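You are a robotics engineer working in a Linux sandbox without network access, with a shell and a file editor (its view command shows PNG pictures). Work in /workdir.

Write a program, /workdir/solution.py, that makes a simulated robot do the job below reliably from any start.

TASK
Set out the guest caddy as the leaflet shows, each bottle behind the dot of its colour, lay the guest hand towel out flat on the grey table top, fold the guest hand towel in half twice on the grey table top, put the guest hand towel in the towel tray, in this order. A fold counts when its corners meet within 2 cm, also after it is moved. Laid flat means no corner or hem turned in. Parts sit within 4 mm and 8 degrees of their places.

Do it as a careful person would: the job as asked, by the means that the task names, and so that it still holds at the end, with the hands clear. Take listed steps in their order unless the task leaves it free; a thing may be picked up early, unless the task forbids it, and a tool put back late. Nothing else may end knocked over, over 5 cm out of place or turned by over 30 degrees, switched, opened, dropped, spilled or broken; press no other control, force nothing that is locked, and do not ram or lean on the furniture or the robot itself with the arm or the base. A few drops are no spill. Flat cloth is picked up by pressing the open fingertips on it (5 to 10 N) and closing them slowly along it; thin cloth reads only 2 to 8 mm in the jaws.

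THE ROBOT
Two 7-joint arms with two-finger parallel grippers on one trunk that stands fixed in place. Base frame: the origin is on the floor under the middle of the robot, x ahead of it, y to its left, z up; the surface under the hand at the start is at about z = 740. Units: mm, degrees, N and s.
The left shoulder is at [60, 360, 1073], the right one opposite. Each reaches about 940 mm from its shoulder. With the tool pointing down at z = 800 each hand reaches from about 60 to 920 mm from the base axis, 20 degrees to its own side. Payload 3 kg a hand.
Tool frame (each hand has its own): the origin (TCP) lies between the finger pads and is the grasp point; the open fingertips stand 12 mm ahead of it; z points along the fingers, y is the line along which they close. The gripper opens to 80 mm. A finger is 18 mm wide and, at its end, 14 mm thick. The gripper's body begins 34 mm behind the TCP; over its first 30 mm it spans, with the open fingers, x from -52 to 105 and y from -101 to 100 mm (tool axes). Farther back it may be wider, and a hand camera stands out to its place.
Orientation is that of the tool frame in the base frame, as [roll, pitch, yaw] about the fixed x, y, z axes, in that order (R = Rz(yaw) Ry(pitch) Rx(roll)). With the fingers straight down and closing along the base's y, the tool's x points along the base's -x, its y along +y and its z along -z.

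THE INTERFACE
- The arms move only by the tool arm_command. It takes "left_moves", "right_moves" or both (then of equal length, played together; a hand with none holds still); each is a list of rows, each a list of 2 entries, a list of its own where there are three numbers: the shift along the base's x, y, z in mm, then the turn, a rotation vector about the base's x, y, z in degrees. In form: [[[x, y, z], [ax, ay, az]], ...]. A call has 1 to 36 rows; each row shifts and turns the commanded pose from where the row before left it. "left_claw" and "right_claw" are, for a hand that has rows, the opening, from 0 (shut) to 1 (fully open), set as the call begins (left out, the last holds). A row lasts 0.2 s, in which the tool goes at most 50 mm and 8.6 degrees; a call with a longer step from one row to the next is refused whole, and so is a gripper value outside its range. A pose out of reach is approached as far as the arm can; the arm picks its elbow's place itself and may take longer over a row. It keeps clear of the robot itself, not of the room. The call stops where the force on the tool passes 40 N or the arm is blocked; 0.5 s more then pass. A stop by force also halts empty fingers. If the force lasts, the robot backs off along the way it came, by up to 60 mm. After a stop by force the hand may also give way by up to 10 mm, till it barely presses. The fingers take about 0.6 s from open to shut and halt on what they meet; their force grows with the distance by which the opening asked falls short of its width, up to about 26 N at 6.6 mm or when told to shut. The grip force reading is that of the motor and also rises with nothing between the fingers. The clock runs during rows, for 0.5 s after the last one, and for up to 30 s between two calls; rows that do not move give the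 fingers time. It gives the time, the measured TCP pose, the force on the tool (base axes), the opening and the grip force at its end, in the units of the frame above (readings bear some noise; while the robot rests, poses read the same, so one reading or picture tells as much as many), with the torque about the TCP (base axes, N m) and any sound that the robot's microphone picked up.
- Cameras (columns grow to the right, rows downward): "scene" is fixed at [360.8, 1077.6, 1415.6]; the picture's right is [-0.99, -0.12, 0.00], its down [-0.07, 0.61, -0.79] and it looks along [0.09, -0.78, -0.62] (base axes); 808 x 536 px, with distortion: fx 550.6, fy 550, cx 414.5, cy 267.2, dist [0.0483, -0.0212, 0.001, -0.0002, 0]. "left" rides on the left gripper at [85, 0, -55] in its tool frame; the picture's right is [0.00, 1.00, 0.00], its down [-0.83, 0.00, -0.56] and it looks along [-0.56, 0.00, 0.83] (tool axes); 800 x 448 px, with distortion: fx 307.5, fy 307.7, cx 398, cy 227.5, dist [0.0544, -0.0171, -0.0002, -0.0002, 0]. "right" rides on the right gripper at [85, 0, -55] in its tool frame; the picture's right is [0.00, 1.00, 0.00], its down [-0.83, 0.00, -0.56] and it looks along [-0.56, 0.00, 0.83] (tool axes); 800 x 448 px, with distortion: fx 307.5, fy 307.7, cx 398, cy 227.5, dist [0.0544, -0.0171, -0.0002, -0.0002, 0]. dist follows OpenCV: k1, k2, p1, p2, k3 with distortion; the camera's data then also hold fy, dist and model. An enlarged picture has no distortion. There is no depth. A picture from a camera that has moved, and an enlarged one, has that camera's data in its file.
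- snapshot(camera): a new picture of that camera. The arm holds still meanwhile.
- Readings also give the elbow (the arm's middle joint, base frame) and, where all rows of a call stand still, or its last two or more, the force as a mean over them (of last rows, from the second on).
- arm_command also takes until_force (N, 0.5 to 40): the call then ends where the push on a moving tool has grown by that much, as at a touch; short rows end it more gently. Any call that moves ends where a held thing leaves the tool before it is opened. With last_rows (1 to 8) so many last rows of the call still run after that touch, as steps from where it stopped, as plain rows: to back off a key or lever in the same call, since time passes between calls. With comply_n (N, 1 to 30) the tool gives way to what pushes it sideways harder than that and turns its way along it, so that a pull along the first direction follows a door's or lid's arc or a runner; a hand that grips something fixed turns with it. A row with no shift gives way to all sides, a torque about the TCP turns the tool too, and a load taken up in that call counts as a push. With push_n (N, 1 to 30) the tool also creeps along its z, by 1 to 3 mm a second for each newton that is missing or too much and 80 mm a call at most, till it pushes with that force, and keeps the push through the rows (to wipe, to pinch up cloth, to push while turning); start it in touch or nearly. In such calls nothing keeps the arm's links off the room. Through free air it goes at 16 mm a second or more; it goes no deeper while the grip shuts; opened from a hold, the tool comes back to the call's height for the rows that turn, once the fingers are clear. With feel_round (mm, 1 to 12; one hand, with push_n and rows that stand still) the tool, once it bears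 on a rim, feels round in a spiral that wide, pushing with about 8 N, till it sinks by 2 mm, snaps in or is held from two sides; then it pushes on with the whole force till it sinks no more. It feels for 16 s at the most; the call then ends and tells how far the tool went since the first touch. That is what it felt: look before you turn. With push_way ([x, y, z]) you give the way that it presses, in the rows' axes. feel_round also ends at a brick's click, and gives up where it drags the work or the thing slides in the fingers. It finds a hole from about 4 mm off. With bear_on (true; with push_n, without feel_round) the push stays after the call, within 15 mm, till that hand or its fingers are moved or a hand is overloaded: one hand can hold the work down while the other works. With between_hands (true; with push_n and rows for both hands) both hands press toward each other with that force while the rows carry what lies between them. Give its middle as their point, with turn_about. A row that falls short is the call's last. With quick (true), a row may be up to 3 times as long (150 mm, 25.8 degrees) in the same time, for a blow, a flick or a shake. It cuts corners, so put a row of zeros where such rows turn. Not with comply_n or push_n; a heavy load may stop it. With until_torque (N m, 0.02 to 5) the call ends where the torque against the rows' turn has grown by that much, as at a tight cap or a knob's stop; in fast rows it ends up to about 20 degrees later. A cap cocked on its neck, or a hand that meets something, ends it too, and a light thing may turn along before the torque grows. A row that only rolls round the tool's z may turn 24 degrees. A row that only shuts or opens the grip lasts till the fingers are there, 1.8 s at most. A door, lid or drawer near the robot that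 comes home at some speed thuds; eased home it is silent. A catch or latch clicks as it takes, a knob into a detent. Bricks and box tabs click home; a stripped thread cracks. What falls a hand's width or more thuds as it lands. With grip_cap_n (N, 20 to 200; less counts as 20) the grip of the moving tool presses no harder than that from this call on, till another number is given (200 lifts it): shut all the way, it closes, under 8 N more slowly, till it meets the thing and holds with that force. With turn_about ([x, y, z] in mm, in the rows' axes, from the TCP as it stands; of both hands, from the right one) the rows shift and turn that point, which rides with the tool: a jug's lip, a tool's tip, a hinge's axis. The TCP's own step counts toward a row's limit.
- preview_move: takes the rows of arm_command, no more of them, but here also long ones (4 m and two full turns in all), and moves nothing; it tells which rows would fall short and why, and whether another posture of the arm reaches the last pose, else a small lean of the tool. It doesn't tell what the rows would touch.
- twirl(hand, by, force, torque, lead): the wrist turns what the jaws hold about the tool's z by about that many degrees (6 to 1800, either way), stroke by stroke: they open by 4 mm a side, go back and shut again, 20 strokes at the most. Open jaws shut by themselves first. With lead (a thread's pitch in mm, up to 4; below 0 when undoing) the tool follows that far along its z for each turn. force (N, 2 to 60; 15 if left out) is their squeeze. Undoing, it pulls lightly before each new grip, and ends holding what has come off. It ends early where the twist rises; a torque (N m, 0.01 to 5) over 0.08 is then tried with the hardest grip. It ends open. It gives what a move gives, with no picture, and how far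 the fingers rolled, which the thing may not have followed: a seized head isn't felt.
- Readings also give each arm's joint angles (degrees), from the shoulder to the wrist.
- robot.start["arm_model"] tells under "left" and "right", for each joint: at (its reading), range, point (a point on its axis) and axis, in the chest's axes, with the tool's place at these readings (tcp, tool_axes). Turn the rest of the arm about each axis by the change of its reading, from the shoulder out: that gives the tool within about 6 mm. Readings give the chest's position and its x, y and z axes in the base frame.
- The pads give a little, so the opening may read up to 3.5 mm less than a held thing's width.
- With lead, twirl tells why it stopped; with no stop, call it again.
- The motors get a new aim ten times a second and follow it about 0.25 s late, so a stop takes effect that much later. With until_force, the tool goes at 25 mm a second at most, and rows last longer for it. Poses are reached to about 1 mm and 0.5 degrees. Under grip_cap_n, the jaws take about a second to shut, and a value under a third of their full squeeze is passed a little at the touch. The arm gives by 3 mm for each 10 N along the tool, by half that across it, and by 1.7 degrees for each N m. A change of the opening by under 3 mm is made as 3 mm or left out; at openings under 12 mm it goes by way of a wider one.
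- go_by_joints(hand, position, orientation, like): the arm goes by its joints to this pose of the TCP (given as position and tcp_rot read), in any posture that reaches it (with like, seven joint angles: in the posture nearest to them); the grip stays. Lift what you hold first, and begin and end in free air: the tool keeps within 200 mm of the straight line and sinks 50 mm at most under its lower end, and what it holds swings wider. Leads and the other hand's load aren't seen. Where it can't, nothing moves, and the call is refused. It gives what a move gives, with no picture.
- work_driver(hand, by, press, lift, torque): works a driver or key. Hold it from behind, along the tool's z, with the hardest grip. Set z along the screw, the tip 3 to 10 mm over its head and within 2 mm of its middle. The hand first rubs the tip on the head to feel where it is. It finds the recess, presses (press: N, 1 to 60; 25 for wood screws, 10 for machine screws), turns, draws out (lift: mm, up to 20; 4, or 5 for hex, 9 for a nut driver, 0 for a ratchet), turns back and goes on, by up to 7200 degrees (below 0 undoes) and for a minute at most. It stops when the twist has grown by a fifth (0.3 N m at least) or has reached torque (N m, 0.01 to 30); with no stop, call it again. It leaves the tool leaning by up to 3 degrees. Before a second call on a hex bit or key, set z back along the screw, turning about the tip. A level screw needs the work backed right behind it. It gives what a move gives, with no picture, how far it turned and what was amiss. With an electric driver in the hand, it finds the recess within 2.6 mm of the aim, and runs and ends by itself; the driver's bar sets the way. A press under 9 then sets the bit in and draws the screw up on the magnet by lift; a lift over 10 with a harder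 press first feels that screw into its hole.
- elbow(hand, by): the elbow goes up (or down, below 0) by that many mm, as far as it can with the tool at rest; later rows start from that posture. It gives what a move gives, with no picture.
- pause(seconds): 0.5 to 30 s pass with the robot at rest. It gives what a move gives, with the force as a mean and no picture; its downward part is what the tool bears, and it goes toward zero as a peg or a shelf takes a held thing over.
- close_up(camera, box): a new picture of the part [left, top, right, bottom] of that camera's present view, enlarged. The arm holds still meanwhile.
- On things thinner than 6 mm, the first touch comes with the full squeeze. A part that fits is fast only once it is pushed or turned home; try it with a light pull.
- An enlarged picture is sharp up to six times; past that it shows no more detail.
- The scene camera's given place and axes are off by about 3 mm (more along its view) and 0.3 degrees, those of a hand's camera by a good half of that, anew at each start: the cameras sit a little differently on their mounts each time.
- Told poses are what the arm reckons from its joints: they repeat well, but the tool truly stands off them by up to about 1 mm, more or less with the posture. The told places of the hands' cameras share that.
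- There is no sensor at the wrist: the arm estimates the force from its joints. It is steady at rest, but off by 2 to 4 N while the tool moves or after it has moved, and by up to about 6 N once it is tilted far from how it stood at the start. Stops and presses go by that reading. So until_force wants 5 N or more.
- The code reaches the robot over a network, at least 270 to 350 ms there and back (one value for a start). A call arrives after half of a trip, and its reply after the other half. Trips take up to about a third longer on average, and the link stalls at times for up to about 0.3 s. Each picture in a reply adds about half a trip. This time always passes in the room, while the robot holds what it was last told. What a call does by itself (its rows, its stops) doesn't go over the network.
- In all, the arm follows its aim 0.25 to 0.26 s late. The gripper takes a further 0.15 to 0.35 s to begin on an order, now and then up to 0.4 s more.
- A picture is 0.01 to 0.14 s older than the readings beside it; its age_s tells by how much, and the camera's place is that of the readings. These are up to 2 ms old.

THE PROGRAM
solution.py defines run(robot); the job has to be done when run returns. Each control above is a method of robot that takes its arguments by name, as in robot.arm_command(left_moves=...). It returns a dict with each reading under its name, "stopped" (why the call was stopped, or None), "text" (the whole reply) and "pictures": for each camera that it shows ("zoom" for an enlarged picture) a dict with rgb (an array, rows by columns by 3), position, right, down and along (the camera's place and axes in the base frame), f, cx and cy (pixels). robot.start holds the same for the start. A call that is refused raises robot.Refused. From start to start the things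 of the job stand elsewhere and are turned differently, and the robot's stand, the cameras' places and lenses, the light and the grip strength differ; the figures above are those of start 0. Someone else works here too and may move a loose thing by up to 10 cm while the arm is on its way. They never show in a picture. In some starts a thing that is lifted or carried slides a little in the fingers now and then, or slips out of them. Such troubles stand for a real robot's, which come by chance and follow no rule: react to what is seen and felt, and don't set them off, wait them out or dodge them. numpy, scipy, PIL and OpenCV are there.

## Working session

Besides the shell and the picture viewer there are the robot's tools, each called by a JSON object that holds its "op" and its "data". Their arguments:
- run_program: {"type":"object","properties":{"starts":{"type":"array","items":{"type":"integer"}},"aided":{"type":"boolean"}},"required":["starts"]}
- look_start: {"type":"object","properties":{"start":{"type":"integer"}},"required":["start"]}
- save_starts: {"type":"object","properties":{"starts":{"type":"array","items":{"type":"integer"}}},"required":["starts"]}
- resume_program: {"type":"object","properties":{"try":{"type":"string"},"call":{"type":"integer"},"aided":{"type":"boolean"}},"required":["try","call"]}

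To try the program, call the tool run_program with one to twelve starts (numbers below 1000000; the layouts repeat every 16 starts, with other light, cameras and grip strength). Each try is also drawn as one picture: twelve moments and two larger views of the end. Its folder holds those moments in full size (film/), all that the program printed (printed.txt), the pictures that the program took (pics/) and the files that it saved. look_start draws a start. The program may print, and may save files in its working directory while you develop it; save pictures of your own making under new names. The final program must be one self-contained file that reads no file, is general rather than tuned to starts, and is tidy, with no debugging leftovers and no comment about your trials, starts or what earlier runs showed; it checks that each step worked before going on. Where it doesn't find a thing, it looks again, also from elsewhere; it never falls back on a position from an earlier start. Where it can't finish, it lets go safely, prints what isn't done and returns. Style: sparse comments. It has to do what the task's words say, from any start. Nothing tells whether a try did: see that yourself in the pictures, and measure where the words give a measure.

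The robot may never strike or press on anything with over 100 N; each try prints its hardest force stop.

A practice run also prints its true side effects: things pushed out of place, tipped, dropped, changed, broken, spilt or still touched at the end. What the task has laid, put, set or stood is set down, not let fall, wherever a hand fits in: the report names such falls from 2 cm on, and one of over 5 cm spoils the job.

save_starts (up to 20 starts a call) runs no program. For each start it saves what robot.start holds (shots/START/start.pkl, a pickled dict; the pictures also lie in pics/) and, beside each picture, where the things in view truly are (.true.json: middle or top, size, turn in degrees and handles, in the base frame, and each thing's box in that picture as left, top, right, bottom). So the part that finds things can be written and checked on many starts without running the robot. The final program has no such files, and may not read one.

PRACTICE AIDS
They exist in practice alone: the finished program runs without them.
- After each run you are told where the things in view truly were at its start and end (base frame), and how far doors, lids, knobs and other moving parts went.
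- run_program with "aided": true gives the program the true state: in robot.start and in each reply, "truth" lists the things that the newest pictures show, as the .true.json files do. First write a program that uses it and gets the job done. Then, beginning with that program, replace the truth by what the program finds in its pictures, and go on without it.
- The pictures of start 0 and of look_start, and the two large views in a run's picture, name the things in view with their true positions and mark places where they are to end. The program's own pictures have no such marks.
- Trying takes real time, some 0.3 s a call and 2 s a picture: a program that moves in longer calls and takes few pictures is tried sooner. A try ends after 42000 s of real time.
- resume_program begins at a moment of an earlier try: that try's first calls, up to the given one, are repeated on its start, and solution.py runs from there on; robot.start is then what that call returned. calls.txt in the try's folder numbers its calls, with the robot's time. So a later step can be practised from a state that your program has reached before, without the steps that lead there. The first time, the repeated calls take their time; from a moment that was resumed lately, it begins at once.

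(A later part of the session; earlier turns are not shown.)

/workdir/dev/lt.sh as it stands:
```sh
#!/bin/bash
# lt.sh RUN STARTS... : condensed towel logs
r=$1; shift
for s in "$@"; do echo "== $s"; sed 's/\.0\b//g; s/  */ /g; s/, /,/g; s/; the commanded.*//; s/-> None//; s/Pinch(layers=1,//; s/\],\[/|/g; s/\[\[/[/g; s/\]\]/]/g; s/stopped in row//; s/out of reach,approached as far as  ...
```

```bash
cd /workdir; W=260 dev/lt.sh 023 49 51 54 55
```

```text
== 49
7 10.8 choose_site  [423.9 68.3] [623.9 68.3] 1 edge 388 cpu5
9 22.4 look a0.32 False [708,-6,743|769,61,743|714,187,743|489,79,751] 0.32 819
 hems 23:5.1 3-:6.6 3-:6.8 23:6.8
18 42 pinch -> True L1 d34 r4.3 p3.5 gap[4.7,4.9] [([5.5,1.4],8),([7.9,3.8],7)] pitch[0,18] at[696,175|502,78] 
 STOP 20 49.7  14 (left hand): the force on the tool changed by as much as was asked
20 49.7 draw_taut 110.00 -> 129.35 
29 75.3 look a1.00 [410,296,413,294] [839,-78,743|835,216,743|425,210,743|430,-77,743] 1 750
in_jaws 23 ([0,-1],0)
 STOP 37 91.1  3 (left hand): the force on the tool passed its limit at 65 N (the readings are from after the stop)
40 95.4 pinch -> True L1 d34 r4.3 p3.5 gap[4.7,4.7] [([5.2,1.4],14),([4.9,1.2],12)] pitch[0,0] at[436,198|441,-67] 
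46 sight 25 [0,0|-1,0] jaw [[9,-1,12]|[10,0,13]] [4.7,4.7]
51 gauge l 2 ([-51,7|0,3],'top@',[-48,7]) truth low..top [-1,-4,3|-39,4,22]
52 gauge r 2 ([-35,-12|0,0],'top@',[-38,-11]) truth low..top [-6,0,3|-30,-14,19]
55 120.7 smooth  {'l': [49,3],'r': [33,-2]} 
57 gauge l 2 ([-49,10|0,5],'top@',[0,10]) truth low..top [47,-6,3|5,6,18]
58 gauge r 2 ([-37,-12|0,0],'top@',[-6,-10]) truth low..top [28,2,3|1,-13,15]
61 131.5 smooth  {'l': [47,0],'r': [35,-2]} 
63 gauge l 2 None truth low..top [51,3,18]
63 133.2 fold -> False 
142.6 ERR1 False [-40,14] [-26,17] [192,310,191,305] 1
 STOP 76 164.8  3 (right hand): the force on the tool passed its limit at 51 N (the readings are from after the stop)
79 169.5 pinch -> True L2 d46 r8.5 p3 gap[5.2,13] [([11.7,3.6],7),([13.3,5.4],9)] pitch[12,24] at[626,-62|462,-43] 
85 sight 25 [6,-5|5,-3] jaw [[10,-1,14|-29,4,-7]|] [4.9,13]
90 gauge l 4 ([-54,4|-5,13],'top@',[-64,4]) truth low..top [-24,12,3|-10,-25,14|-70,6,20|-20,4,28]
93 193.1 smooth  {'l': [0,56]} 
95 gauge l 4 ([1,6|32,0],'top@',[-9,5]) truth low..top [24,-9,3|-13,2,12|28,-48,18|24,-12,27]
98 202.1 smooth  {'l': [-6,1]} 
100 gauge l 4 ([6,7|33,0],'top@',[-4,2]) truth low..top [23,-12,3|-7,-5,11|29,-50,18|24,-12,26]
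103 211 smooth  {'l': [-7,-3]} 
105 gauge l 4 ([6,10|33,0],'top@',[-4,2]) truth low..top [21,-13,3|-8,-7,9|28,-49,18|24,-16,26]
105 212.7 fold -> False 
229.5 ERR2 False [0,0|0,-30|-34,14|-3,3] 57 [198,159,195,149] ([0,-1],0)
 STOP 114 240.6  7 (left hand): the force on the tool passed its limit at 40 N (the readings are from after the stop)
118 247.9 pinch -> True L4 d52 r17 p7 gap[9.9] [([16.4,2.9],3)] pitch[0] at[488,172] 
125 264.9 TRIAL shortfold True before [0,0|0,-30|-34,14|-3,3] after [0,0|65,45|50,63|61,25] spread 79 mid [10,-4] [205,180,201,145] 775 ([0,-1],0)
134 280.1 pinch -> True L4 d52 r17 p4 gap[12.2] [([16.1,2.6],14)] pitch[0] at[594,131] 
142 298.1 TRIAL shorthem True before [0,0|65,45|50,63|61,25] after [0,0|52,44|48,57|52,21] spread 74 mid [24,9] [203,177,201,150] 782 ([0,-1],0)
 STOP 148 307.7  3 (left hand): the force on the tool passed its limit at 40 N (the readings are from after the stop)
151 312 pinch -> True L4 d52 r17 p4 gap[10.1] [([17,3.4],12)] pitch[6] at[533,197] 
158 327.4 TRIAL longhem flip True before [0,0|52,44|48,57|52,21] after [0,0|120,0|137,-3|105,-7] spread 140 mid [9,-3] [192,228,153,184] 778 ([0,-1],0)
158 327.4 lost [638,56,746|606,174,743|628,68,756|640,38,750] 0.34 778
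== 51
7 12.9 choose_site  [371.1 207.2] [571.1 207.2] 1 edge 287 cpu3
11 30.7 look a0.30 [182,188,200,231] [466,32,743|560,66,743|583,159,743|339,221,748] 0.3 807
 hems 23:4.6 3-:6.2 23:6.7 23:6.8
 STOP 17 45.5  3 (left hand): the force on the tool passed its limit at 43 N (the readings are from after the stop)
20 50.5 pinch -> True L1 d34 r3.3 p3.5 gap[4.3,4.3] [([6.8,3.8],7),([5,2],13)] pitch[24,-6] at[566,159|357,215] 
 STOP 22 59.3  15 (right hand): the force on the tool changed by as much as was asked
22 59.3 draw_taut 110.00 -> 132.05 
30 85.7 look a1.00 [417,296,411,295] [776,359,745|784,64,743|371,60,750|367,350,753] 1 755
in_jaws 23 ([-2,-4],0)
 STOP 38 102.9  3 (left hand): the force on the tool passed its limit at 78 N (the readings are from after the stop)
41 107.8 pinch -> True L1 d34 r3.3 p3.5 gap[4,4] [([4.1,0.9],13),([3.8,0.5],9)] pitch[0,0] at[377,339|381,72] 
47 sight 25 [1,1|1,1] jaw [[10,0,-4]|[11,0,-5]] [3.2,3.2]
52 gauge l 2 ([10,3|9,6],'top@',[10,3]) truth low..top [5,-3,4|7,4,11]
53 gauge r 2 ([9,-11|8,0],'top@',[9,-11]) truth low..top [-5,-2,3|6,-12,7]
56 133.5 smooth  {'l': [-12,7],'r': [-11,-1]} 
58 gauge l 2 ([3,-7|2,0],'top@',[3,8]) truth low..top [-2,0,3|-1,9,10]
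59 gauge r 2 ([5,-11|3,0],'top@',[5,-12]) truth low..top [-7,-2,3|2,-13,7]
62 143.8 smooth  {'l': [-5,17],'r': [-7,-1]} 
64 gauge l 2 ([0,14|0,17],'top@',[0,14]) truth low..top [-5,6,3|-4,16,10]
65 gauge r 2 ([6,-12|5,0],'top@',[6,-17]) truth low..top [-6,-7,3|3,-18,7]
68 153 smooth  {'r': [-8,-2]} 
70 gauge l 2 ([2,-7|2,0],'top@',[2,13]) truth low..top [-3,4,3|-2,14,10]
71 gauge r 2 ([5,-12|4,0],'top@',[5,-17]) truth low..top [-7,-7,3|2,-17,7]
71 154.8 fold -> True 
165.6 ERR1 True [9,11] [1,10] [208,309,208,299] 1
86 193.4 pinch -> True L2 d46 r8.5 p5 gap[5,9.4] [([11,3.6],14),([12.3,4.8],11)] pitch[12,24] at[522,91|354,89] 
92 sight 25 [1,-1|-2,2] jaw [[10,0,11|18,0,-5]|] [4,8.6]
 STOP 96 208.5  3 (left hand): the arm was blocked (arm near the other arm)
97 gauge l 4 ([-26,0|21,0],'top@',[-36,-12]) truth low..top [-16,-1,3|-6,1,9|-6,2,16|-44,-7,23]
100 216.1 smooth  {'l': [-1,28]} 
102 gauge l 4 ([2,-12|17,0],'top@',[-8,-14]) truth low..top [3,-6,3|12,-5,9|12,-3,15|-9,-10,22]
105 224.9 smooth  {'l': [12,1]} 
107 gauge l 4 ([2,-3|18,7],'top@',[-8,-3]) truth low..top [3,4,3|12,6,9|12,7,15|-8,0,22]
107 226.7 fold -> True 
 SHORT 108 230.1 right hand  row 7 (row 7: the arm would meet the other arm; short by 46 mm and 1 degrees)
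242.9 ERR2 True [0,0|2,10|3,10|-5,-11] 25 [205,155,206,146] ([0,-3],0)
122 259.1 pinch -> True L4 d52 r14 p7 gap[15.1] [([15.1,2.5],18)] pitch[0] at[525,317] 
129 276.1 TRIAL shorthem True before [0,0|2,10|3,10|-5,-11] after [0,0|-20,50|-19,52|-19,34] spread 55 mid [19,-2] [205,148,207,150] 783 ([1,-3],0)
 STOP 134 289.9  7 (left hand): the force on the tool passed its limit at 40 N (the readings are from after the stop)
138 296.1 pinch -> True L4 d52 r14 p4 gap[11.5] [([22.6,9.4],0)] pitch[-30] at[477,323] 
145 314.9 TRIAL longhem True before [0,0|-20,50|-19,52|-19,34] after [0,0|18,-48|9,-1|21,-12] spread 52 mid [4,15] [191,150,200,152] 788 ([5,-2],-1)
154 331.7 pinch -> True L4 d52 r14 p7 gap[13] [([14.8,2.3],19)] pitch[0] at[530,245] 
162 356.2 TRIAL shorthem flip True before [0,0|18,-48|9,-1|21,-12] after [0,0|43,9|-11,38|16,24] spread 66 mid [12,3] [198,129,243,137] 786 ([0,-2],-1)
162 356.2 lost [402,337,763|364,357,770|397,363,779|429,369,771] 0.28 786
== 54
7 10.6 choose_site  [413.2 20.7] [613.2 20.7] 1 edge 386 cpu5
9 23.1 look a0.30 [183,181,198,234] [569,-44,743|658,7,743|660,98,743|413,118,752] 0.3 809
 hems 23:4.4 3-:5.8 23:6.7 23:6.7
18 44.6 pinch -> True L1 d34 r4.3 p2.5 gap[4.6,5] [([7.5,3.6],9),([5.4,1.3],9)] pitch[18,0] at[641,95|428,114] 
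 STOP 20 53.2  13 (right hand): the force on the tool changed by as much as was asked
20 53.2 draw_taut 110.00 -> 128.31 
33 82.1 look a0.99 False [804,-124,743|800,172,743|388,160,743|390,-125,747] 0.99 747
 hems 01:3.5 12:5.1 0-:5.9 -0:5.9
42 101.2 pinch -> True L1 d34 r4.3 p2.5 gap[5.3,3.3] [([6.7,2.7],5),([5.3,1.4],5)] pitch[-12,0] at[781,158|402,148] 
44 113.1 draw_taut 122.00 -> 188.15 
52 138.5 look a0.80 [418,221,404,270] [851,-61,743|816,156,743|425,143,754|439,-123,748] 0.8 774
 hems 23:4.1 30:5.1 -2:5.8 3-:5.9
61 158.7 pinch -> True L1 d34 r4.3 p2.5 gap[5,3.6] [([5.1,1.1],9),([6.3,2.3],10)] pitch[0,6] at[434,126|447,-112] 
 STOP 63 165.8  14 (right hand): the force on the tool changed by as much as was asked
63 165.8 draw_taut 110.75 -> 132.32 
71 189.9 look a0.98 [412,298,411,292] [840,-114,743|823,183,743|418,165,748|427,-122,749] 0.98 749
in_jaws 23 ([-4,-4],0)
82 211.1 pinch -> True L1 d34 r4.3 p2.5 gap[4.6,5] [([5.3,1.2],10),([5.2,1.3],11)] pitch[0,0] at[428,155|440,-114] 
88 sight 25 [-1,0|0,0] jaw [[13,-1,12]|[4,0,-14]] [4.6,3.3]
93 gauge l 2 ([11,6|12,7],'top@',[11,6]) truth low..top [-2,-3,3|12,6,19]
94 gauge r 2 ([16,-10|15,0],'top@',[16,-11]) truth low..top [-2,-2,3|10,-13,3]
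97 240 smooth  {'l': [-13,4],'r': [-18,-1]} 
99 gauge l 2 ([4,8|4,10],'top@',[4,8]) truth low..top [-13,0,3|3,8,9]
100 gauge r 2 ([2,-10|1,0],'top@',[2,-11]) truth low..top [-16,-2,3|-4,-14,3]
103 248.6 smooth  {'l': [-6,2]} 
105 gauge l 2 ([0,8|0,10],'top@',[0,8]) truth low..top [-17,0,3|-1,9,9]
106 gauge r 2 ([3,-10|1,0],'top@',[3,-12]) truth low..top [-15,-3,3|-3,-15,3]
106 250.4 fold -> True 
261.6 ERR1 True [16,9] [12,12] [203,306,211,298] 1
121 283.5 pinch -> True L2 d46 r6.3 p4 gap[5.9,13.2] [([8.5,2.9],8),([8.6,2.4],3)] pitch[12,24] at[560,-93|384,-98] 
127 sight 25 [1,0|-3,3] jaw [[0,2,14|12,4,-20]|] [5.9,12.9]
132 gauge l 4 ([-5,-13|18,0],'top@',[-15,-13]) truth low..top [-12,-21,3|-4,-5,7|-12,-17,37|-6,-6,46]
135 304.6 smooth  {'l': [12,8]} 
137 gauge l 4 ([3,-8|18,0],'top@',[-7,-9]) truth low..top [-12,-21,3|-4,-5,7|-11,-13,23|-2,-1,32]
140 313.5 smooth  {'l': [8,-1]} 
142 gauge l 4 ([3,-7|18,0],'top@',[-7,-7]) truth low..top [-13,-21,3|-5,-4,7|-13,-12,21|-3,-1,32]
145 322.2 smooth  {'l': [7,-1]} 
147 gauge l 4 ([4,-7|19,0],'top@',[-6,-7]) truth low..top [-13,-21,3|-5,-5,7|-14,-11,20|-4,-2,33]
147 323.6 fold -> True 
336.8 ERR2 True [0,0|14,10|10,1|17,11] 36 [204,154,207,151] ([-3,-3],0)
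 STOP 155 345.5  7 (left hand): the force on the tool passed its limit at 58 N (the readings are from after the stop)
159 351.9 pinch -> True L4 d52 r14 p4 gap[7.6] [([16.5,2.8],1)] pitch[0] at[470,185] 
166 366.3 TRIAL longhem True before [0,0|14,10|10,1|17,11] after [0,0|-67,8|28,7|-40,-1] spread 96 mid [-1,6] [204,152,170,157] 779 ([-3,-3],0)
175 383.2 pinch -> True L4 d52 r17 p4 gap[17.5] [([17,2.5],10)] pitch[0] at[433,84] 
183 400.2 TRIAL shortfold True before [0,0|-67,8|28,7|-40,-1] after [0,0|19,91|25,88|75,102] spread 133 mid [2,3] [204,169,177,155] 786 ([-3,-3],0)
 STOP 189 410.7  3 (left hand): the force on the tool passed its limit at 60 N (the readings are from after the stop)
192 417.8 pinch -> True L4 d52 r17 p7 gap[9.2] [([17.1,4.7],16)] pitch[18] at[502,153] 
199 433.1 TRIAL longhem flip True before [0,0|19,91|25,88|75,102] after None spread 215 mid [3,5] False 801 ([-3,-3],0)
199 433.1 lost [619,-10,743|497,132,743|459,123,796|640,44,743] 0.3 801
== 55
7 10.9 choose_site  [356.1 121.1] [556.1 121.1] 1 edge 336 cpu5
11 30.2 look a0.31 [192,189,201,239] [583,101,743|658,165,743|643,267,743|400,240,750] 0.31 807
 hems 23:4.5 3-:6.3 23:6.7 3-:6.7
 STOP 15 40.9  20 (left hand): the force on the tool changed by as much as was asked
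17 47.8 pleat -> True [10.1] [528,194,762,0,0,0] 
21 55.2 drag -> True 
23 57.6 look a0.34 [191,194,201,247] [589,33,743|659,104,743|648,207,743|397,167,745] 0.33 802
 hems 23:4.2 23:6.4 3-:6.5 3-:6.7
33 81.8 pinch -> True L1 d34 r3.3 p2.5 gap[4.6,4.8] [([6.7,3.5],9),([3.6,0.2],9)] pitch[18,0] at[631,198|413,165] 
 STOP 35 90.9  16 (right hand): the force on the tool changed by as much as was asked
35 90.9 draw_taut 110.00 -> 133.35 
43 116.6 look a0.99 [404,295,409,296] [755,-28,743|765,265,743|362,269,745|352,-22,745] 0.98 754
in_jaws 23 ([-1,-3],0)
 STOP 51 133.7  3 (left hand): the force on the tool passed its limit at 41 N (the readings are from after the stop)
54 138.3 pinch -> True L1 d34 r3.3 p2.5 gap[4.6,4.6] [([4.1,0.8],13),([3.4,0],6)] pitch[0,0] at[370,258|364,-9] 
60 sight 25 [1,0|0,0] jaw [[10,-1,10]|[12,1,9]] [4.6,4.6]
65 gauge l 2 ([-53,7|0,2],'top@',[-49,7]) truth low..top [-1,-4,3|-42,6,20]
66 gauge r 2 ([-35,-13|0,0],'top@',[-32,-14]) truth low..top [-1,-1,3|-25,-13,26]
69 165.3 smooth  {'l': [51,3],'r': [33,-3]} 
71 gauge l 2 None truth low..top [42,-6,3|49,10,25]
71 167.2 fold -> False 
180.6 ERR1 False [7,16] [30,20] [223,300,207,303] 1
75 180.6 fold -> False 
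79 185.3 fold -> False 
83 189.9 fold -> False 
87 194.3 fold -> False 
198.9 ERR2 False [0,0|-296,22|-20,30|-312,29] 314 [222,299,207,303] ([2,-2],0)
91 198.9 lost [548,-18,743|563,278,743|570,294,765|578,2,753] 0.52 765
```

```bash
cd /workdir; X="hems\|draw_taut\|changed by as much\|choose_site" W=230 dev/lt.sh 023 57 59 63 50
```

```text
== 57
9 22.5 look a0.31 [238,196,177,198] [577,-67,743|646,13,743|619,90,743|368,38,750] 0.31 810
18 43.7 pinch -> True L1 d34 r4.3 p2.5 gap[4.6,4.3] [([5.8,1.9],9),([8,3.9],6)] pitch[0,18] at[599,83|382,38] 
28 75.2 look a0.98 False [773,-117,743|770,180,743|362,172,743|366,-112,743] 0.99 749
38 99.5 pinch -> True L1 d34 r4.3 p2.5 gap[4.6,4.3] [([5.5,1.6],10),([8.8,5],6)] pitch[0,-24] at[378,-101|751,-105] 
50 139.3 look a0.97 [413,294,404,284] [366,176,748|367,-100,743|779,-101,743|770,192,743] 0.99 754
in_jaws 47 ([2,-2],1)
 STOP 57 152.8  4 (right hand): the force on the tool passed its limit at 40 N (the readings are from after the stop)
61 159 pinch -> True L1 d34 r4.3 p2.5 gap[2.9,4.1] [([5.6,1.4],4),([5.3,1.2],1)] pitch[0,0] at[377,168|377,-89] 
63 162.7 fold -> False 
 STOP 79 190.3  4 (left hand): the force on the tool passed its limit at 40 N (the readings are from after the stop)
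83 196.9 pinch -> True L1 d38 r4.3 p2.5 gap[2.9,4.6] [([5.4,1.2],5),([5,1],0)] pitch[0,0] at[381,166|388,-96] 
85 201.1 fold -> False 
 STOP 102 232  4 (left hand): the force on the tool passed its limit at 40 N (the readings are from after the stop)
106 239.5 pinch -> True L1 d38 r4.3 p2.5 gap[4.6,4.6] [([5.9,1.6],3),([5.6,1.3],-1)] pitch[0,0] at[376,160|393,-102] 
112 sight 25 [1,1|0,1] jaw [[12,-2,11]|[8,0,12]] [4.1,4.6]
117 gauge l 2 ([-24,9|0,3],'top@',[-22,9]) truth low..top [0,-2,3|-23,12,15]
118 gauge r 2 ([-4,-17|1,0],'top@',[-4,-16]) truth low..top [-2,1,3|-3,-19,19]
121 266.4 smooth  {'l': [22,1],'r': [2,-7]} 
123 gauge l 2 ([-20,11|0,5],'top@',[1,11]) truth low..top [20,-6,3|-1,11,13]
124 gauge r 2 ([-1,-17|2,0],'top@',[-1,-11]) truth low..top [-2,8,3|-2,-13,18]
127 275.7 smooth  {'l': [18,-1],'r': [-1,-7]} 
129 gauge l 2 ([-19,7|0,2],'top@',[14,7]) truth low..top [33,-12,3|15,6,9]
130 gauge r 2 ([0,-17|3,0],'top@',[0,-7]) truth low..top [-2,12,3|0,-8,17]
133 285.4 smooth  {'l': [17,3],'r': [-2,-7]} 
135 gauge l 2 ([-19,7|0,0],'top@',[26,6]) truth low..top [44,-16,3|26,3,9]
136 gauge r 2 ([1,-17|3,0],'top@',[1,-5]) truth low..top [-2,14,3|-1,-4,17]
136 287.1 fold -> True 
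299.6 ERR1 True [-1,-18] [18,-19] [207,307,211,302] 1
 STOP 149 320.3  3 (left hand): the held thing left the tool
151 323.6 pinch -> True L2 d46 r6.3 p6 gap[6.4,6.7] [([8.9,3.6],19),([8.3,1.6],8)] pitch[12,24] at[509,-93|336,-72] 
157 sight 25 [2,0|2,-2] jaw [[1,1,-12|15,3,11]|] [6.4,6.7]
162 gauge l 4 ([3,1|22,0],'top@',[-7,-5]) truth low..top [-2,-5,3|6,-5,6|10,-26,8|-12,-3,24]
162 337.4 fold -> True 
 SHORT 163 339.9 right hand  row 6 (row 6: the arm would meet the other arm; short by 9 mm and 0 degrees)
357.2 ERR2 True [0,0|1,8|-20,12|2,-10] 35 [208,156,212,148] ([-1,-3],0)
177 373.9 pinch -> True L4 d52 r17 p7 gap[13] [([15.2,2.8],20)] pitch[0] at[542,112] 
184 391.1 TRIAL shorthem True before [0,0|1,8|-20,12|2,-10] after [0,0|-37,16|-1,-1|9,-21] spread 59 mid [28,-4] [212,146,214,151] 774 ([-1,-4],0)
 STOP 190 401.6  3 (left hand): the force on the tool passed its limit at 40 N (the readings are from after the stop)
193 406.1 pinch -> True L4 d52 r17 p7 gap[11.6] [([14.8,2.2],20)] pitch[0] at[483,33] 
200 420.1 TRIAL longfold True before [0,0|-37,16|-1,-1|9,-21] after None spread 79 mid [-6,20] False 800 ([-1,-4],0)
200 420.1 lost [569,154,743|582,134,743|588,110,752|510,105,743] 0.22 800
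== 59
7 22 look a0.30 [186,191,187,234] [631,-81,743|697,-11,743|682,72,743|441,40,752] 0.29 809
16 43.6 pinch -> True L1 d34 r3.3 p2.5 gap[5,5] [([5.8,3],8),([5.6,2.7],6)] pitch[12,12] at[662,65|454,38] 
27 77.6 look a0.99 [413,296,408,294] [803,-167,743|788,128,743|382,121,743|391,-168,744] 1 751
in_jaws 35 None
 STOP 34 91.4  4 (left hand): the force on the tool passed its limit at 40 N (the readings are from after the stop)
38 97.7 pinch -> True L1 d34 r3.3 p2.5 gap[5,4.3] [([4.7,1.3],2),([4.5,1.1],0)] pitch[0,0] at[394,109|401,-156] 
44 sight 25 [1,-1|0,1] jaw [[11,-1,13]|[9,1,6]] [5,4.3]
49 gauge l 2 ([3,6|4,5],'top@',[3,6]) truth low..top [-1,-2,3|2,4,14]
50 gauge r 2 ([-1,-5|2,0],'top@',[-1,-6]) truth low..top [-1,-2,3|-2,-12,19]
53 122.7 smooth  {'l': [-5,4]} 
55 gauge l 2 ([-1,9|0,8],'top@',[-1,9]) truth low..top [-6,2,3|-3,8,13]
56 gauge r 2 ([-1,-5|3,0],'top@',[-1,-7]) truth low..top [0,-4,3|-2,-13,19]
56 124.5 fold -> True 
135.2 ERR1 True [3,6] [-2,9] [210,302,206,300] 1
 STOP 69 156.8  3 (right hand): the force on the tool passed its limit at 40 N (the readings are from after the stop)
72 162.9 pinch -> True L2 d46 r8.5 p5 gap[10.1,10.8] [([12.9,5.7],12),([11.1,3.6],11)] pitch[24,12] at[346,-149|518,-149] 
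78 sight 25 [-1,-1|-4,1] jaw [|[16,5,15|-1,2,-10]] [9.7,10.4]
83 gauge r 4 ([1,-3|13,0],'top@',[-9,-4]) truth low..top [-6,-5,3|0,-1,9|7,-2,20|-10,-5,31]
83 180 fold -> True 
198.7 ERR2 True [0,0|3,6|3,13|0,-4] 28 [207,156,207,147] ([-2,-4],0)
98 225.1 pinch -> True L4 d52 r14 p4 gap[15.8] [([15.7,2.6],10)] pitch[0] at[516,61] 
107 250.5 TRIAL shorthem True before [0,0|3,6|3,13|0,-4] after [0,0|-16,11|-5,16|-5,0] spread 23 mid [18,0] [202,157,207,152] 774 ([-1,-5],0)
117 274 pinch -> True L4 d52 r17 p4 gap[9.7] [([17.9,4.7],10)] pitch[18] at[492,97] 
126 299.7 TRIAL longhem flip True before [0,0|-16,11|-5,16|-5,0] after [0,0|48,-65|20,6|23,-22] spread 74 mid [5,-9] [158,155,191,187] 792 ([-1,-4],0)
126 299.7 lost [537,-45,743|574,19,743|556,-23,753|558,-51,746] 0.28 792
== 63
11 32.6 look a0.29 [177,183,198,238] [577,-32,743|651,31,743|640,127,743|397,107,745] 0.28 810
21 58.1 pinch -> True L1 d34 r4.3 p3.5 gap[4.8,4.3] [([4.6,1],9),([7.5,3.9],9)] pitch[0,18] at[616,123|409,104] 
37 98.5 look a0.98 [404,294,413,293] [774,-151,743|757,143,743|348,122,743|370,-158,759] 0.99 764
in_jaws 47 ([-1,1],0)
37 98.5 fold -> False 
49 109.5 fold -> False 
61 120.7 fold -> False 
131.8 ERR1 False [-409,-21] [-404,-7] [404,294,413,293] -1
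84 153.7 pinch -> True L2 d46 r8.5 p5 gap[4.2,4.5] [([13.3,5.9],7),([12.2,4.9],14)] pitch[-30,24] at[736,128|362,109] 
86 158.4 fold -> False 
106 202.5 lost [774,-153,743|763,136,743|352,119,743|370,-158,759] 0.97 764
== 50
11 26.3 look a0.31 [244,193,189,199] [572,-74,743|634,3,743|595,107,743|361,25,748] 0.31 814
20 45.8 pinch -> True L1 d34 r3.3 p2.5 gap[4.2,3.8] [([4.9,1.8],10),([6.6,3.7],10)] pitch[0,18] at[573,99|373,27] 
30 76.3 look a0.98 [415,295,407,293] [824,-62,743|801,234,743|397,220,745|408,-63,750] 0.99 750
in_jaws 23 ([-2,-4],0)
41 96.8 pinch -> True L1 d34 r3.3 p2.5 gap[3.8,3.1] [([4.6,1.3],9),([4.3,1.1],11)] pitch[0,0] at[409,211|419,-56] 
43 100.4 fold -> False 
 STOP 64 133  3 (left hand): the force on the tool passed its limit at 46 N (the readings are from after the stop)
67 138.3 pinch -> True L1 d38 r3.3 p2.5 gap[5.2,3.8] [([4.4,1.3],14),([4.1,0.9],10)] pitch[0,0] at[415,218|422,-51] 
73 sight 25 [1,0|1,0] jaw [[4,-2,10]|[6,0,-8]] [5.2,3.1]
78 gauge l 2 ([-68,5|0,0],'top@',[-59,3]) truth low..top [6,-5,3|-50,8,16]
79 gauge r 2 ([-26,-15|0,0],'top@',[-18,-19]) truth low..top [5,-4,3]
82 165.3 smooth  {'l': [66,7],'r': [24,-4]} 
84 gauge l 2 None truth low..top [10,0,14]
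84 167.1 fold -> False 
177.6 ERR1 False [-60,17] [-74,17] [190,301,186,302] 1
 STOP 96 196.7  3 (right hand): the force on the tool passed its limit at 48 N (the readings are from after the stop)
99 201.2 pinch -> True L2 d46 r8.5 p5 gap[4.5,5.2] [([12,4.5],14),([12.5,5.1],16)] pitch[12,24] at[568,-49|404,-28] 
101 204.9 fold -> False 
 SHORT 102 207 right hand  row 6 (row 6: the arm would meet the other arm; short by 36 mm and 1 degrees)
 STOP 118 241  3 (right hand): the force on the tool passed its limit at 44 N (the readings are from after the stop)
121 245.9 pinch -> True L2 d46 r8.5 p5 gap[4.9,5.2] [([13.2,5.1],14),([12.6,5.1],16)] pitch[18,24] at[560,-42|405,-20] 
127 sight 25 [4,1|-2,1] jaw [[16,1,12|-48,25,10]|] [4.9,5.2]
132 gauge l 4 ([-5,4|17,0],'top@',[-15,-1]) truth low..top [3,-10,3|-13,-4,25]
135 267.4 smooth  {'l': [-3,8]} 
137 gauge l 4 ([1,5|18,0],'top@',[-9,-1]) truth low..top [5,-12,3|-12,-5,14]
137 269.2 fold -> True 
287.3 ERR2 True [0,0|-63,14|4,-18|-55,30] 77 [195,171,179,148] ([-2,-3],0)
 STOP 148 301  3 (left hand): the held thing left the tool
150 305 pinch -> True L4 d52 r14 p7 gap[11.2] [([18.1,3.4],22)] pitch[0] at[590,168] 
157 323.3 TRIAL shorthem flip True before [0,0|-63,14|4,-18|-55,30] after [0,0|58,-55|-7,-5|26,-33] spread 84 mid [-2,5] [164,141,185,161] 813 ([-3,-3],0)
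 PREVIEW 158 left hand would fall short: row 5,6,7 (row 5: joint 2,7 at its end (1 is at the shoulder); short by 13 mm and 23 degrees; another posture of the arm reaches the last pose)
169 351.2 pinch -> True L4 d52 r17 p7 gap[12.9] [([19.2,8.1],23)] pitch[-30] at[507,184] 
176 370 TRIAL longhem True before [0,0|58,-55|-7,-5|26,-33] after [0,0|67,-63|38,-21|63,-45] spread 93 mid [4,17] [192,135,165,175] 804 ([1,16],0)
185 386.9 pinch -> True L4 d52 r14 p4 gap[13.6] [([15,1.9],11)] pitch[0] at[547,108] 
192 404.3 TRIAL shortfold True before [0,0|67,-63|38,-21|63,-45] after [0,0|-50,47|-65,117|-33,109] spread 135 mid [4,5] [220,133,212,177] 786 ([-3,11],0)
 STOP 198 419.1  2 (left hand): the force on the tool passed its limit at 40 N (the readings are from after the stop)
201 423.4 pinch -> True L4 d52 r17 p4 gap[4.9] [([27.1,17.5],34)] pitch[-30] at[515,184] 
210 444.4 TRIAL longhem tray True before [0,0|-50,47|-65,117|-33,109] after None spread 290 mid [-68,57] False 803 ([-3,13],0)
```

```bash
cd /workdir; X="hems\|draw_taut\|changed by as much\|choose_site" W=230 dev/lt.sh 023 58 60 62 48
```

```text
== 58
9 22.6 look a0.29 [183,185,198,237] [592,-81,743|677,-26,743|666,76,743|423,66,747] 0.29 811
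18 43.2 pinch -> True L1 d34 r4.3 p3.5 gap[4.6,4.8] [([6.7,2.9],9),([6.5,2.5],6)] pitch[12,12] at[646,70|438,62] 
28 75.7 look a0.98 [405,293,404,295] [838,-102,743|828,193,743|423,186,743|432,-103,743] 0.98 752
in_jaws 35 ([-5,-7],0)
 STOP 36 91.1  3 (left hand): the force on the tool passed its limit at 56 N (the readings are from after the stop)
39 95.8 pinch -> True L1 d34 r4.3 p3.5 gap[4.6,4.6] [([6.1,1.9],9),([6,1.6],10)] pitch[6,-6] at[433,174|439,-90] 
45 sight 25 [0,0|0,0] jaw [[13,-1,12]|[9,1,13]] [4.6,4.6]
50 gauge l 2 ([1,7|4,6],'top@',[1,7]) truth low..top [-1,-1,3|0,7,14]
51 gauge r 2 ([-1,-12|1,0],'top@',[-1,-12]) truth low..top [0,-3,3|-2,-15,23]
51 112.4 fold -> True 
122.3 ERR1 True [1,8] [-2,12] [208,301,207,300] 1
65 144.6 pinch -> True L2 d46 r8.5 p3 gap[5.8,11.5] [([10.4,2.8],9),([12.5,4.7],8)] pitch[6,24] at[604,-84|440,-79] 
71 sight 25 [-1,-1|-3,1] jaw [[14,0,9|10,-1,-11]|] [5.8,10.3]
76 gauge l 4 ([-17,-10|8,0],'top@',[-27,-10]) truth low..top [-10,-1,3|-2,0,8|-2,3,14|-24,-5,24]
 SHORT 78 163.8 left hand  row 5 (row 5: the arm would meet the other arm; short by 6 mm and 0 degrees)
80 166 smooth  {'l': [10,19]} 
82 gauge l 4 ([-15,-10|8,0],'top@',[-25,-10]) truth low..top [-10,-1,3|-2,0,8|-2,3,14|-24,-5,22]
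 SHORT 84 173 left hand  row 3 (row 3: the arm would meet the other arm; short by 4 mm and 0 degrees)
86 175.4 smooth  {'l': [10,17]} 
88 gauge l 4 ([-15,-10|8,0],'top@',[-25,-10]) truth low..top [-10,-1,3|-2,0,8|-2,3,14|-24,-5,22]
 SHORT 90 181.3 left hand  row 4 (row 4: the arm would meet the other arm; short by 5 mm and 0 degrees)
92 183.7 smooth  {'l': [10,17]} 
94 gauge l 4 ([-15,-10|8,0],'top@',[-25,-10]) truth low..top [-10,-1,3|-2,0,8|-2,3,14|-24,-5,22]
94 185.4 fold -> False 
200.2 ERR2 False [0,0|1,8|4,8|-4,-14] 27 [204,154,206,145] ([3,-3],0)
 STOP 103 212.5  3 (left hand): the force on the tool passed its limit at 76 N (the readings are from after the stop)
106 216.9 pinch -> True L4 d52 r17 p7 gap[14.9] [([14.8,2.2],22)] pitch[0] at[437,134] 
113 235 TRIAL shortfold True before [0,0|1,8|4,8|-4,-14] after [0,0|24,25|7,28|28,8] spread 35 mid [20,9] [204,163,210,149] 767 ([-2,-5],0)
122 251.1 pinch -> True L4 d52 r17 p4 gap[11.5] [([15.8,2.5],9)] pitch[0] at[625,92] 
129 268.2 TRIAL shorthem True before [0,0|24,25|7,28|28,8] after [0,0|-13,42|6,41|7,25] spread 44 mid [19,-6] [203,162,203,153] 766 ([-2,-5],0)
138 283.2 pinch -> True L4 d52 r14 p4 gap[7.7] [([19,6],10)] pitch[24] at[581,161] 
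145 298.4 TRIAL longhem flip True before [0,0|-13,42|6,41|7,25] after [0,0|19,46|19,41|-16,-58] spread 107 mid [-4,-9] [199,195,140,181] 795 ([-2,-5],0)
145 298.4 lost [666,40,744|640,78,743|614,130,770|665,45,756] 0.3 795
== 60
11 29.8 look a0.31 [190,194,199,241] [556,87,743|619,161,743|591,258,743|350,191,750] 0.31 811
21 53.8 pinch -> True L1 d34 r4.3 p2.5 gap[4.4,4.6] [([7.8,3.9],9),([5.3,1.4],10)] pitch[18,0] at[573,249|366,192] 
32 91 look a0.99 [418,295,410,296] [805,32,743|780,325,743|374,306,743|387,16,748] 1 748
in_jaws 23 ([-1,-3],0)
 STOP 39 105.2  5 (left hand): the force on the tool passed its limit at 40 N (the readings are from after the stop)
43 111.4 pinch -> True L1 d34 r4.3 p2.5 gap[4,2.9] [([5.6,1.5],1),([5.8,1.7],1)] pitch[0,0] at[384,293|398,25] 
45 115.5 fold -> False 
 STOP 65 149.3  4 (left hand): the force on the tool passed its limit at 40 N (the readings are from after the stop)
69 156.1 pinch -> True L1 d38 r4.3 p2.5 gap[4,4.8] [([5.5,1.4],2),([5.9,1.4],7)] pitch[0,0] at[391,291|402,25] 
75 sight 25 [0,0|1,0] jaw [[6,0,-9]|[7,1,-8]] [4,4.8]
80 gauge l 2 ([8,7|6,7],'top@',[8,7]) truth low..top [0,-3,3|7,8,8]
81 gauge r 2 ([15,-14|12,0],'top@',[15,-14]) truth low..top [-2,-1,3|12,-17,3]
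84 180.3 smooth  {'l': [-10,3],'r': [-17,-5]} 
86 gauge l 2 ([3,7|1,8],'top@',[3,7]) truth low..top [-5,-3,3|2,8,8]
87 gauge r 2 ([7,-15|4,0],'top@',[7,-13]) truth low..top [-10,1,3|4,-16,3]
90 189.6 smooth  {'r': [-9,-5]} 
92 gauge l 2 ([5,4|3,5],'top@',[5,4]) truth low..top [-3,-6,3|4,5,8]
93 gauge r 2 ([5,-14|0,0],'top@',[3,-8]) truth low..top [-17,5,3|-1,-11,3]
96 198.8 smooth  {'l': [-7,6],'r': [-6,-4]} 
98 gauge l 2 ([3,6|2,6],'top@',[3,6]) truth low..top [-4,-6,3|2,5,7]
99 gauge r 2 ([4,-13|0,0],'top@',[3,-8]) truth low..top [-16,4,3|-1,-10,3]
99 200.6 fold -> True 
212.1 ERR1 True [6,12] [15,15] [206,309,206,299] 1
114 237.9 pinch -> True L2 d46 r6.3 p4 gap[6.3,7.6] [([9.1,3.1],10),([11.6,5.6],9)] pitch[12,24] at[598,42|437,47] 
120 sight 25 [0,0|-2,1] jaw [[7,1,9|24,0,-10]|] [5.2,7.3]
125 gauge l 4 ([-16,-1|9,4],'top@',[-26,-1]) truth low..top [-16,-8,3|-3,-2,7|-12,10,15|-29,-1,23]
128 258.7 smooth  {'l': [0,18]} 
130 gauge l 4 ([2,-1|25,1],'top@',[-8,-1]) truth low..top [2,-10,3|14,-7,7|8,6,15|-10,-2,23]
130 260.5 fold -> False 
277.2 ERR2 False [0,0|5,13|17,6|7,-11] 29 [205,158,213,146] ([-1,-3],0)
 STOP 139 288.2  7 (left hand): the force on the tool passed its limit at 43 N (the readings are from after the stop)
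143 294.9 pinch -> True L4 d52 r17 p4 gap[10.1] [([16.9,2.8],1)] pitch[0] at[434,247] 
150 312.9 TRIAL shortfold True before [0,0|5,13|17,6|7,-11] after [0,0|-26,53|-16,47|-6,42] spread 58 mid [14,12] [207,166,196,146] 779 ([-1,-3],0)
159 329.8 pinch -> True L4 d52 r14 p7 gap[12] [([15.1,2.1],17)] pitch[0] at[620,206] 
166 346.7 TRIAL shorthem True before [0,0|-26,53|-16,47|-6,42] after [0,0|-27,51|-2,40|-2,40] spread 57 mid [20,-2] [206,161,200,157] 773 ([-1,-3],0)
175 362.2 pinch -> True L4 d52 r14 p4 gap[14.3] [([15.3,2.3],10)] pitch[0] at[654,225] 
184 381.8 TRIAL shorthem flip True before [0,0|-27,51|-2,40|-2,40] after [0,0|-11,7|-52,15|-46,-31] spread 59 mid [37,-4] [198,133,243,154] 787 ([-1,-3],0)
 PREVIEW 185 left hand would fall short: row 6 (row 6: joint 6 at its end (1 is at the shoulder); short by 49 mm and 0 degrees; another posture of the arm reaches the last pose)
196 410.9 pinch -> True L4 d52 r17 p4 gap[15.8] [([21.7,10.1],22)] pitch[-30] at[507,269] 
203 429.6 TRIAL longhem tray True before [0,0|-11,7|-52,15|-46,-31] after [0,0|-26,16|-30,34|-38,-7] spread 58 mid [10,2] [190,123,192,166] 794 ([-3,-3],0)
== 62
13 31.8 look a0.30 [185,180,193,228] [448,145,743|541,188,743|555,268,743|309,320,748] 0.3 806
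19 47.5 pleat -> True [7.4] [409,224,768,0,0,0] 
22 54.6 drag -> True 
24 57.1 look a0.37 [189,198,261,242] [560,68,743|651,108,743|630,260,743|370,206,751] 0.37 804
34 80.7 pinch -> True L1 d34 r4.3 p3.5 gap[4.4,4.8] [([6.5,2.7],7),([5.6,1.6],8)] pitch[12,0] at[612,250|386,207] 
45 116.5 look a1.00 [415,294,412,296] [799,84,743|782,378,743|374,360,743|384,72,749] 1 749
in_jaws 23 ([0,-5],0)
 STOP 53 133.3  3 (left hand): the force on the tool passed its limit at 55 N (the readings are from after the stop)
56 137.8 pinch -> True L1 d34 r4.3 p3.5 gap[4.6,3.2] [([4.6,0.9],32),([5.7,1.6],10)] pitch[0,0] at[384,349|393,81] 
58 142 fold -> False 
 STOP 75 174.8  2 (left hand): the force on the tool passed its limit at 50 N (the readings are from after the stop)
78 179.8 pinch -> True L1 d38 r4.3 p3.5 gap[4.4,3.2] [([4.7,0.9],24),([5.3,1.4],8)] pitch[0,0] at[376,345|395,78] 
80 183.9 fold -> False 
 STOP 98 220.8  2 (left hand): the force on the tool passed its limit at 63 N (the readings are from after the stop)
100 224 pinch -> True L1 d38 r4.3 p3.5 gap[4.4,3.2] [([4.8,0.9],25),([5.5,1.4],11)] pitch[0,0] at[371,343|390,80] 
102 228.2 fold -> False 
249.6 ERR1 False [-403,-40] [-411,-32] [414,295,409,291] 1
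115 249.6 fold -> False 
136 289.2 lost [786,99,743|749,393,743|346,353,743|375,67,750] 1 750
== 48
11 29.1 look a0.29 [187,178,192,233] [486,194,743|562,260,743|552,345,743|307,329,744] 0.29 809
17 44.5 pleat -> True [8.7] [439,272,765,0,0,0] 
21 52.5 drag -> True 
23 55.1 look a0.37 False [591,91,743|662,163,743|656,240,743|389,204,753] 0.35 808
33 78.8 pinch -> True L1 d34 r3.3 p2.5 gap[4.6,4.8] [([6.3,3.3],9),([3.9,0.7],7)] pitch[12,0] at[637,231|404,200] 
44 115.2 look a0.99 [400,296,411,296] [755,125,743|775,420,743|367,436,743|358,142,744] 0.99 752
in_jaws 35 ([-2,-6],-1)
 STOP 52 132.4  3 (left hand): the force on the tool passed its limit at 40 N (the readings are from after the stop)
55 137.5 pinch -> True L1 d34 r3.3 p2.5 gap[4.6,4.6] [([5.2,1.9],7),([5.1,1.9],9)] pitch[6,-6] at[377,424|370,156] 
61 sight 25 [0,0|1,1] jaw [[11,-2,11]|[12,1,14]] [4.4,4.6]
66 gauge l 2 ([1,7|4,5],'top@',[1,7]) truth low..top [0,-4,3|0,5,13]
67 gauge r 2 ([0,-12|3,0],'top@',[0,-13]) truth low..top [-3,-1,3|1,-13,21]
67 154.4 fold -> True 
169 ERR1 True [0,9] [3,12] [210,303,209,302] 1
 STOP 81 190.9  3 (left hand): the held thing left the tool
83 194.9 pinch -> True L2 d46 r6.3 p6 gap[6.3,8.2] [([8.9,3.3],17),([10.4,4.8],13)] pitch[12,24] at[552,132|384,126] 
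89 sight 25 [-4,-2|-3,0] jaw [[12,2,4|10,2,-17]|] [6.1,8]
94 gauge l 4 ([-3,-5|12,2],'top@',[-13,-5]) truth low..top [-14,-3,3|-5,-2,8|2,3,13|-13,-5,24]
97 216.3 smooth  {'l': [5,5]} 
99 gauge l 4 ([4,-1|15,6],'top@',[-6,-1]) truth low..top [-10,0,3|-1,2,8|6,6,13|-10,-1,23]
99 218.1 fold -> True 
233 ERR2 True [0,0|2,9|6,16|-1,0] 20 [207,158,207,144] ([0,-5],-1)
111 249.5 pinch -> True L4 d52 r17 p4 gap[16.3] [([15.6,2.8],12)] pitch[0] at[546,346] 
118 266.4 TRIAL shorthem True before [0,0|2,9|6,16|-1,0] after [0,0|-12,9|5,14|-2,1] spread 19 mid [22,2] [201,156,203,150] 777 ([-3,-4],0)
127 281.1 pinch -> True L4 d52 r17 p4 gap[11] [([15.7,2.6],13)] pitch[0] at[529,247] 
134 295 TRIAL longfold True before [0,0|-12,9|5,14|-2,1] after [0,0|6,44|-20,38|17,52] spread 58 mid [-8,-5] [180,140,175,150] 797 ([-3,-4],0)
 STOP 140 306.9  3 (left hand): the force on the tool passed its limit at 48 N (the readings are from after the stop)
143 311.9 pinch -> True L4 d52 r17 p4 gap[9.1] [([16.4,2.6],18)] pitch[0] at[425,303] 
150 328.5 TRIAL shortfold True before [0,0|6,44|-20,38|17,52] after [0,0|-38,45|-14,28|9,18] spread 57 mid [2,2] [209,154,199,149] 779 ([-3,-3],0)
159 344.8 pinch -> True L4 d52 r14 p7 gap[12.5] [([14.9,2.5],18)] pitch[0] at[584,302] 
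166 364 TRIAL shorthem tray True before [0,0|-38,45|-14,28|9,18] after [0,0|-35,40|-6,28|-4,16] spread 52 mid [23,4] [210,162,206,158] 779 ([-3,-3],0)
```

```bash
cd /workdir; cat dev/mont.py; ls runs/023_start49/pics | tr '\n' ' '; ls runs/023_start49/truth* | sed 's/.*truth_//' | tr '\n' ' '; echo; grep -h "PACK" runs/022_start*/log.txt | sed 's/  */ /g; s/, /,/g' | cut -c1-170 | head -40; nproc
```

```text
import sys,cv2,numpy as np
out=sys.argv[1]; cols=int(sys.argv[2]); sc=float(sys.argv[3]); fs=sys.argv[4:]
ims=[cv2.imread(f) for f in fs]
h=max(i.shape[0] for i in ims); w=max(i.shape[1] for i in ims)
rows=(len(ims)+cols-1)//cols
M=np.zeros((rows*h,cols*w,3),np.uint8)
for k,i in enumerate(ims):
    i=i.copy(); cv2.putText(i,'/'.join(fs[k].split('/')[-3:])[-36:],(5,20),0,0.6,(0,0,255),2)
    M[k//cols*h:k//cols*h+i.shape[0],k%cols*w:k%cols*w+i.shape[1]]=i
cv2.imwrite(out,cv2.resize(M,None,fx=sc,fy=sc,interpolation=cv2.INTER_AREA))
000_left.json 000_left.png 000_right.json 000_right.png 000_scene.json 000_scene.png 005_right.json 005_right.png 008_right.json 008_right.png 009_left.json 009_left.png 012_right.json 012_right.png 039_left.json 039_left.png 043_left.json 043_left.png 044_right.json 044_right.png 055_left.json 055_left.png 056_right.json 056_right.png 059_left.json 059_left.png 060_right.json 060_right.png 066_left.json 066_left.png 068_right.json 068_right.png 074_left.json 074_left.png 075_right.json 075_right.png 082_left.json 082_left.png 086_left.json 086_left.png 092_left.json 092_left.png 093_right.json 093_right.png 104_left.json 104_left.png 105_right.json 105_right.png 107_left.json 107_left.png 108_right.json 108_right.png 114_left.json 114_left.png 120_left.json 120_left.png 126_left.json 126_left.png 131_left.json 131_left.png 137_left.json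 137_left.png 155_left.json 155_left.png 174_left.json 174_left.png 192_left.json 192_left.png 004.json 006.json 007.json 009.json 029.json 032.json 033.json 042.json 043.json 045.json 046.json 051.json 052.json 057.json 058.json 063.json 066.json 071.json 072.json 081.json 082.json 084.json 085.json 090.json 095.json 100.json 105.json 109.json 125.json 142.json 158.json 
104 PACK E [18.4,2.4] 16.4 14.0 z [138. 96. 103. 117.] after [[0,0],[-1,-14],[4,0],[-1,15]] moved [-15. -3.8] [205. 154. 207. 148.]
122 PACK C [18.5,2.7] 14.0 12.9 z [133. 91. 100. 113.] after [[0,0],[-3,-15],[2,3],[-2,15]] moved [16.8 1.5] [207. 155. 207. 148.]
140 PACK D [23.0,7.6] 15.4 14.0 z [138. 90. 101. 110.] after [[0,0],[-4,-13],[0,5],[-3,16]] moved [-6. -1.8] [206. 155. 207. 149.]
154 PACK B [20.7,3.3] 23.4 13.6 z [137. 92. 102. 108.] after [[0,0],[-4,-9],[0,8],[-3,18]] moved [19. 2.2] [206. 155. 208. 148.]
169 PACK A [23.4,9.4] 13.3 12.9 z [143. 91. 102. 111.] after [[0,0],[-4,-12],[1,7],[-2,16]] moved [25.5 1.5] [206. 156. 207. 149.]
110 PACK E [17.5,2.3] 18.0 17.4 z [ 79. 130. 109. 93.] after [[0,0],[-4,1],[-1,-18],[3,-11]] moved [-11.5 1.8] [203. 149. 203. 145.]
125 PACK B [22.8,5.9] 16.8 12.8 z [ 87. 150. 111. 102.] after [[0,0],[0,5],[0,-16],[2,-11]] moved [14. -3.5] [206. 151. 204. 145.]
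144 PACK D [18.2,2.8] 15.7 13.9 z [ 88. 150. 118. 92.] after [[0,0],[30,32],[19,1],[15,2]] moved [ 20.5 -24.8] [198. 154. 209. 144.]
162 PACK C [20.4,5.6] 10.7 9.6 z [ 3. 146. 124. 104.] after [[0,0],[26,18],[10,-10],[8,-9]] moved [ 26. -13.] [205. 157. 207. 146.]
176 PACK A [19.7,6.9] 16.2 13.9 z [ 89. 126. 118. 99.] after [[0,0],[16,9],[1,-18],[3,-11]] moved [18. -5.8] [205. 151. 202. 145.]
109 PACK B [20.3,3.3] 15.0 11.7 z [147. 7. 94. 99.] after [[0,0],[-1,0],[4,3],[-4,21]] moved [25.2 0.2] [206. 163. 207. 147.]
123 PACK E [18.5,2.6] 18.9 18.6 z [126. 94. 96. 108.] after [[0,0],[-15,0],[0,9],[-4,22]] moved [-8.5 -2.2] [206. 158. 197. 148.]
139 PACK D [21.0,4.9] 12.9 12.4 z [116. 95. 98. 99.] after [[0,0],[-19,-10],[-9,9],[-3,21]] moved [-17. -3.8] [206. 156. 199. 149.]
155 PACK C [20.1,4.3] 13.1 12.0 z [141. 100. 95. 97.] after [[0,0],[-31,-9],[-7,8],[-3,22]] moved [13.5 1.2] [207. 155. 201. 149.]
168 PACK A [21.7,8.1] 13.6 12.4 z [118. 102. 96. 101.] after [[0,0],[-32,-4],[-9,12],[-5,23]] moved [23.8 5.5] [204. 157. 201. 150.]
98 PACK E [17.2,2.4] 16.6 14.6 z [137. 96. 101. 122.] after [[0,0],[10,-9],[15,-5],[1,16]] moved [-10. 1.5] [203. 161. 211. 147.]
111 PACK B [19.2,2.9] 17.7 14.0 z [146. 92. 101. 115.] after [[0,0],[6,-13],[10,-3],[-1,15]] moved [19.2 -2.8] [205. 158. 208. 147.]
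127 PACK D [18.1,2.7] 13.8 13.3 z [153. 86. 114. 125.] after [[0,0],[3,-14],[7,-1],[-2,16]] moved [-2.8 -2.5] [204. 158. 209. 147.]
143 PACK C [17.6,2.8] 14.3 13.0 z [154. 83. 103. 118.] after [[0,0],[3,-17],[5,2],[-5,16]] moved [18.8 1. ] [205. 158. 208. 148.]
156 PACK A [19.2,5.5] 12.7 12.2 z [155. 95. 117. 128.] after [[0,0],[5,-7],[5,8],[-3,21]] moved [15. 3.2] [204. 161. 208. 149.]
2
```

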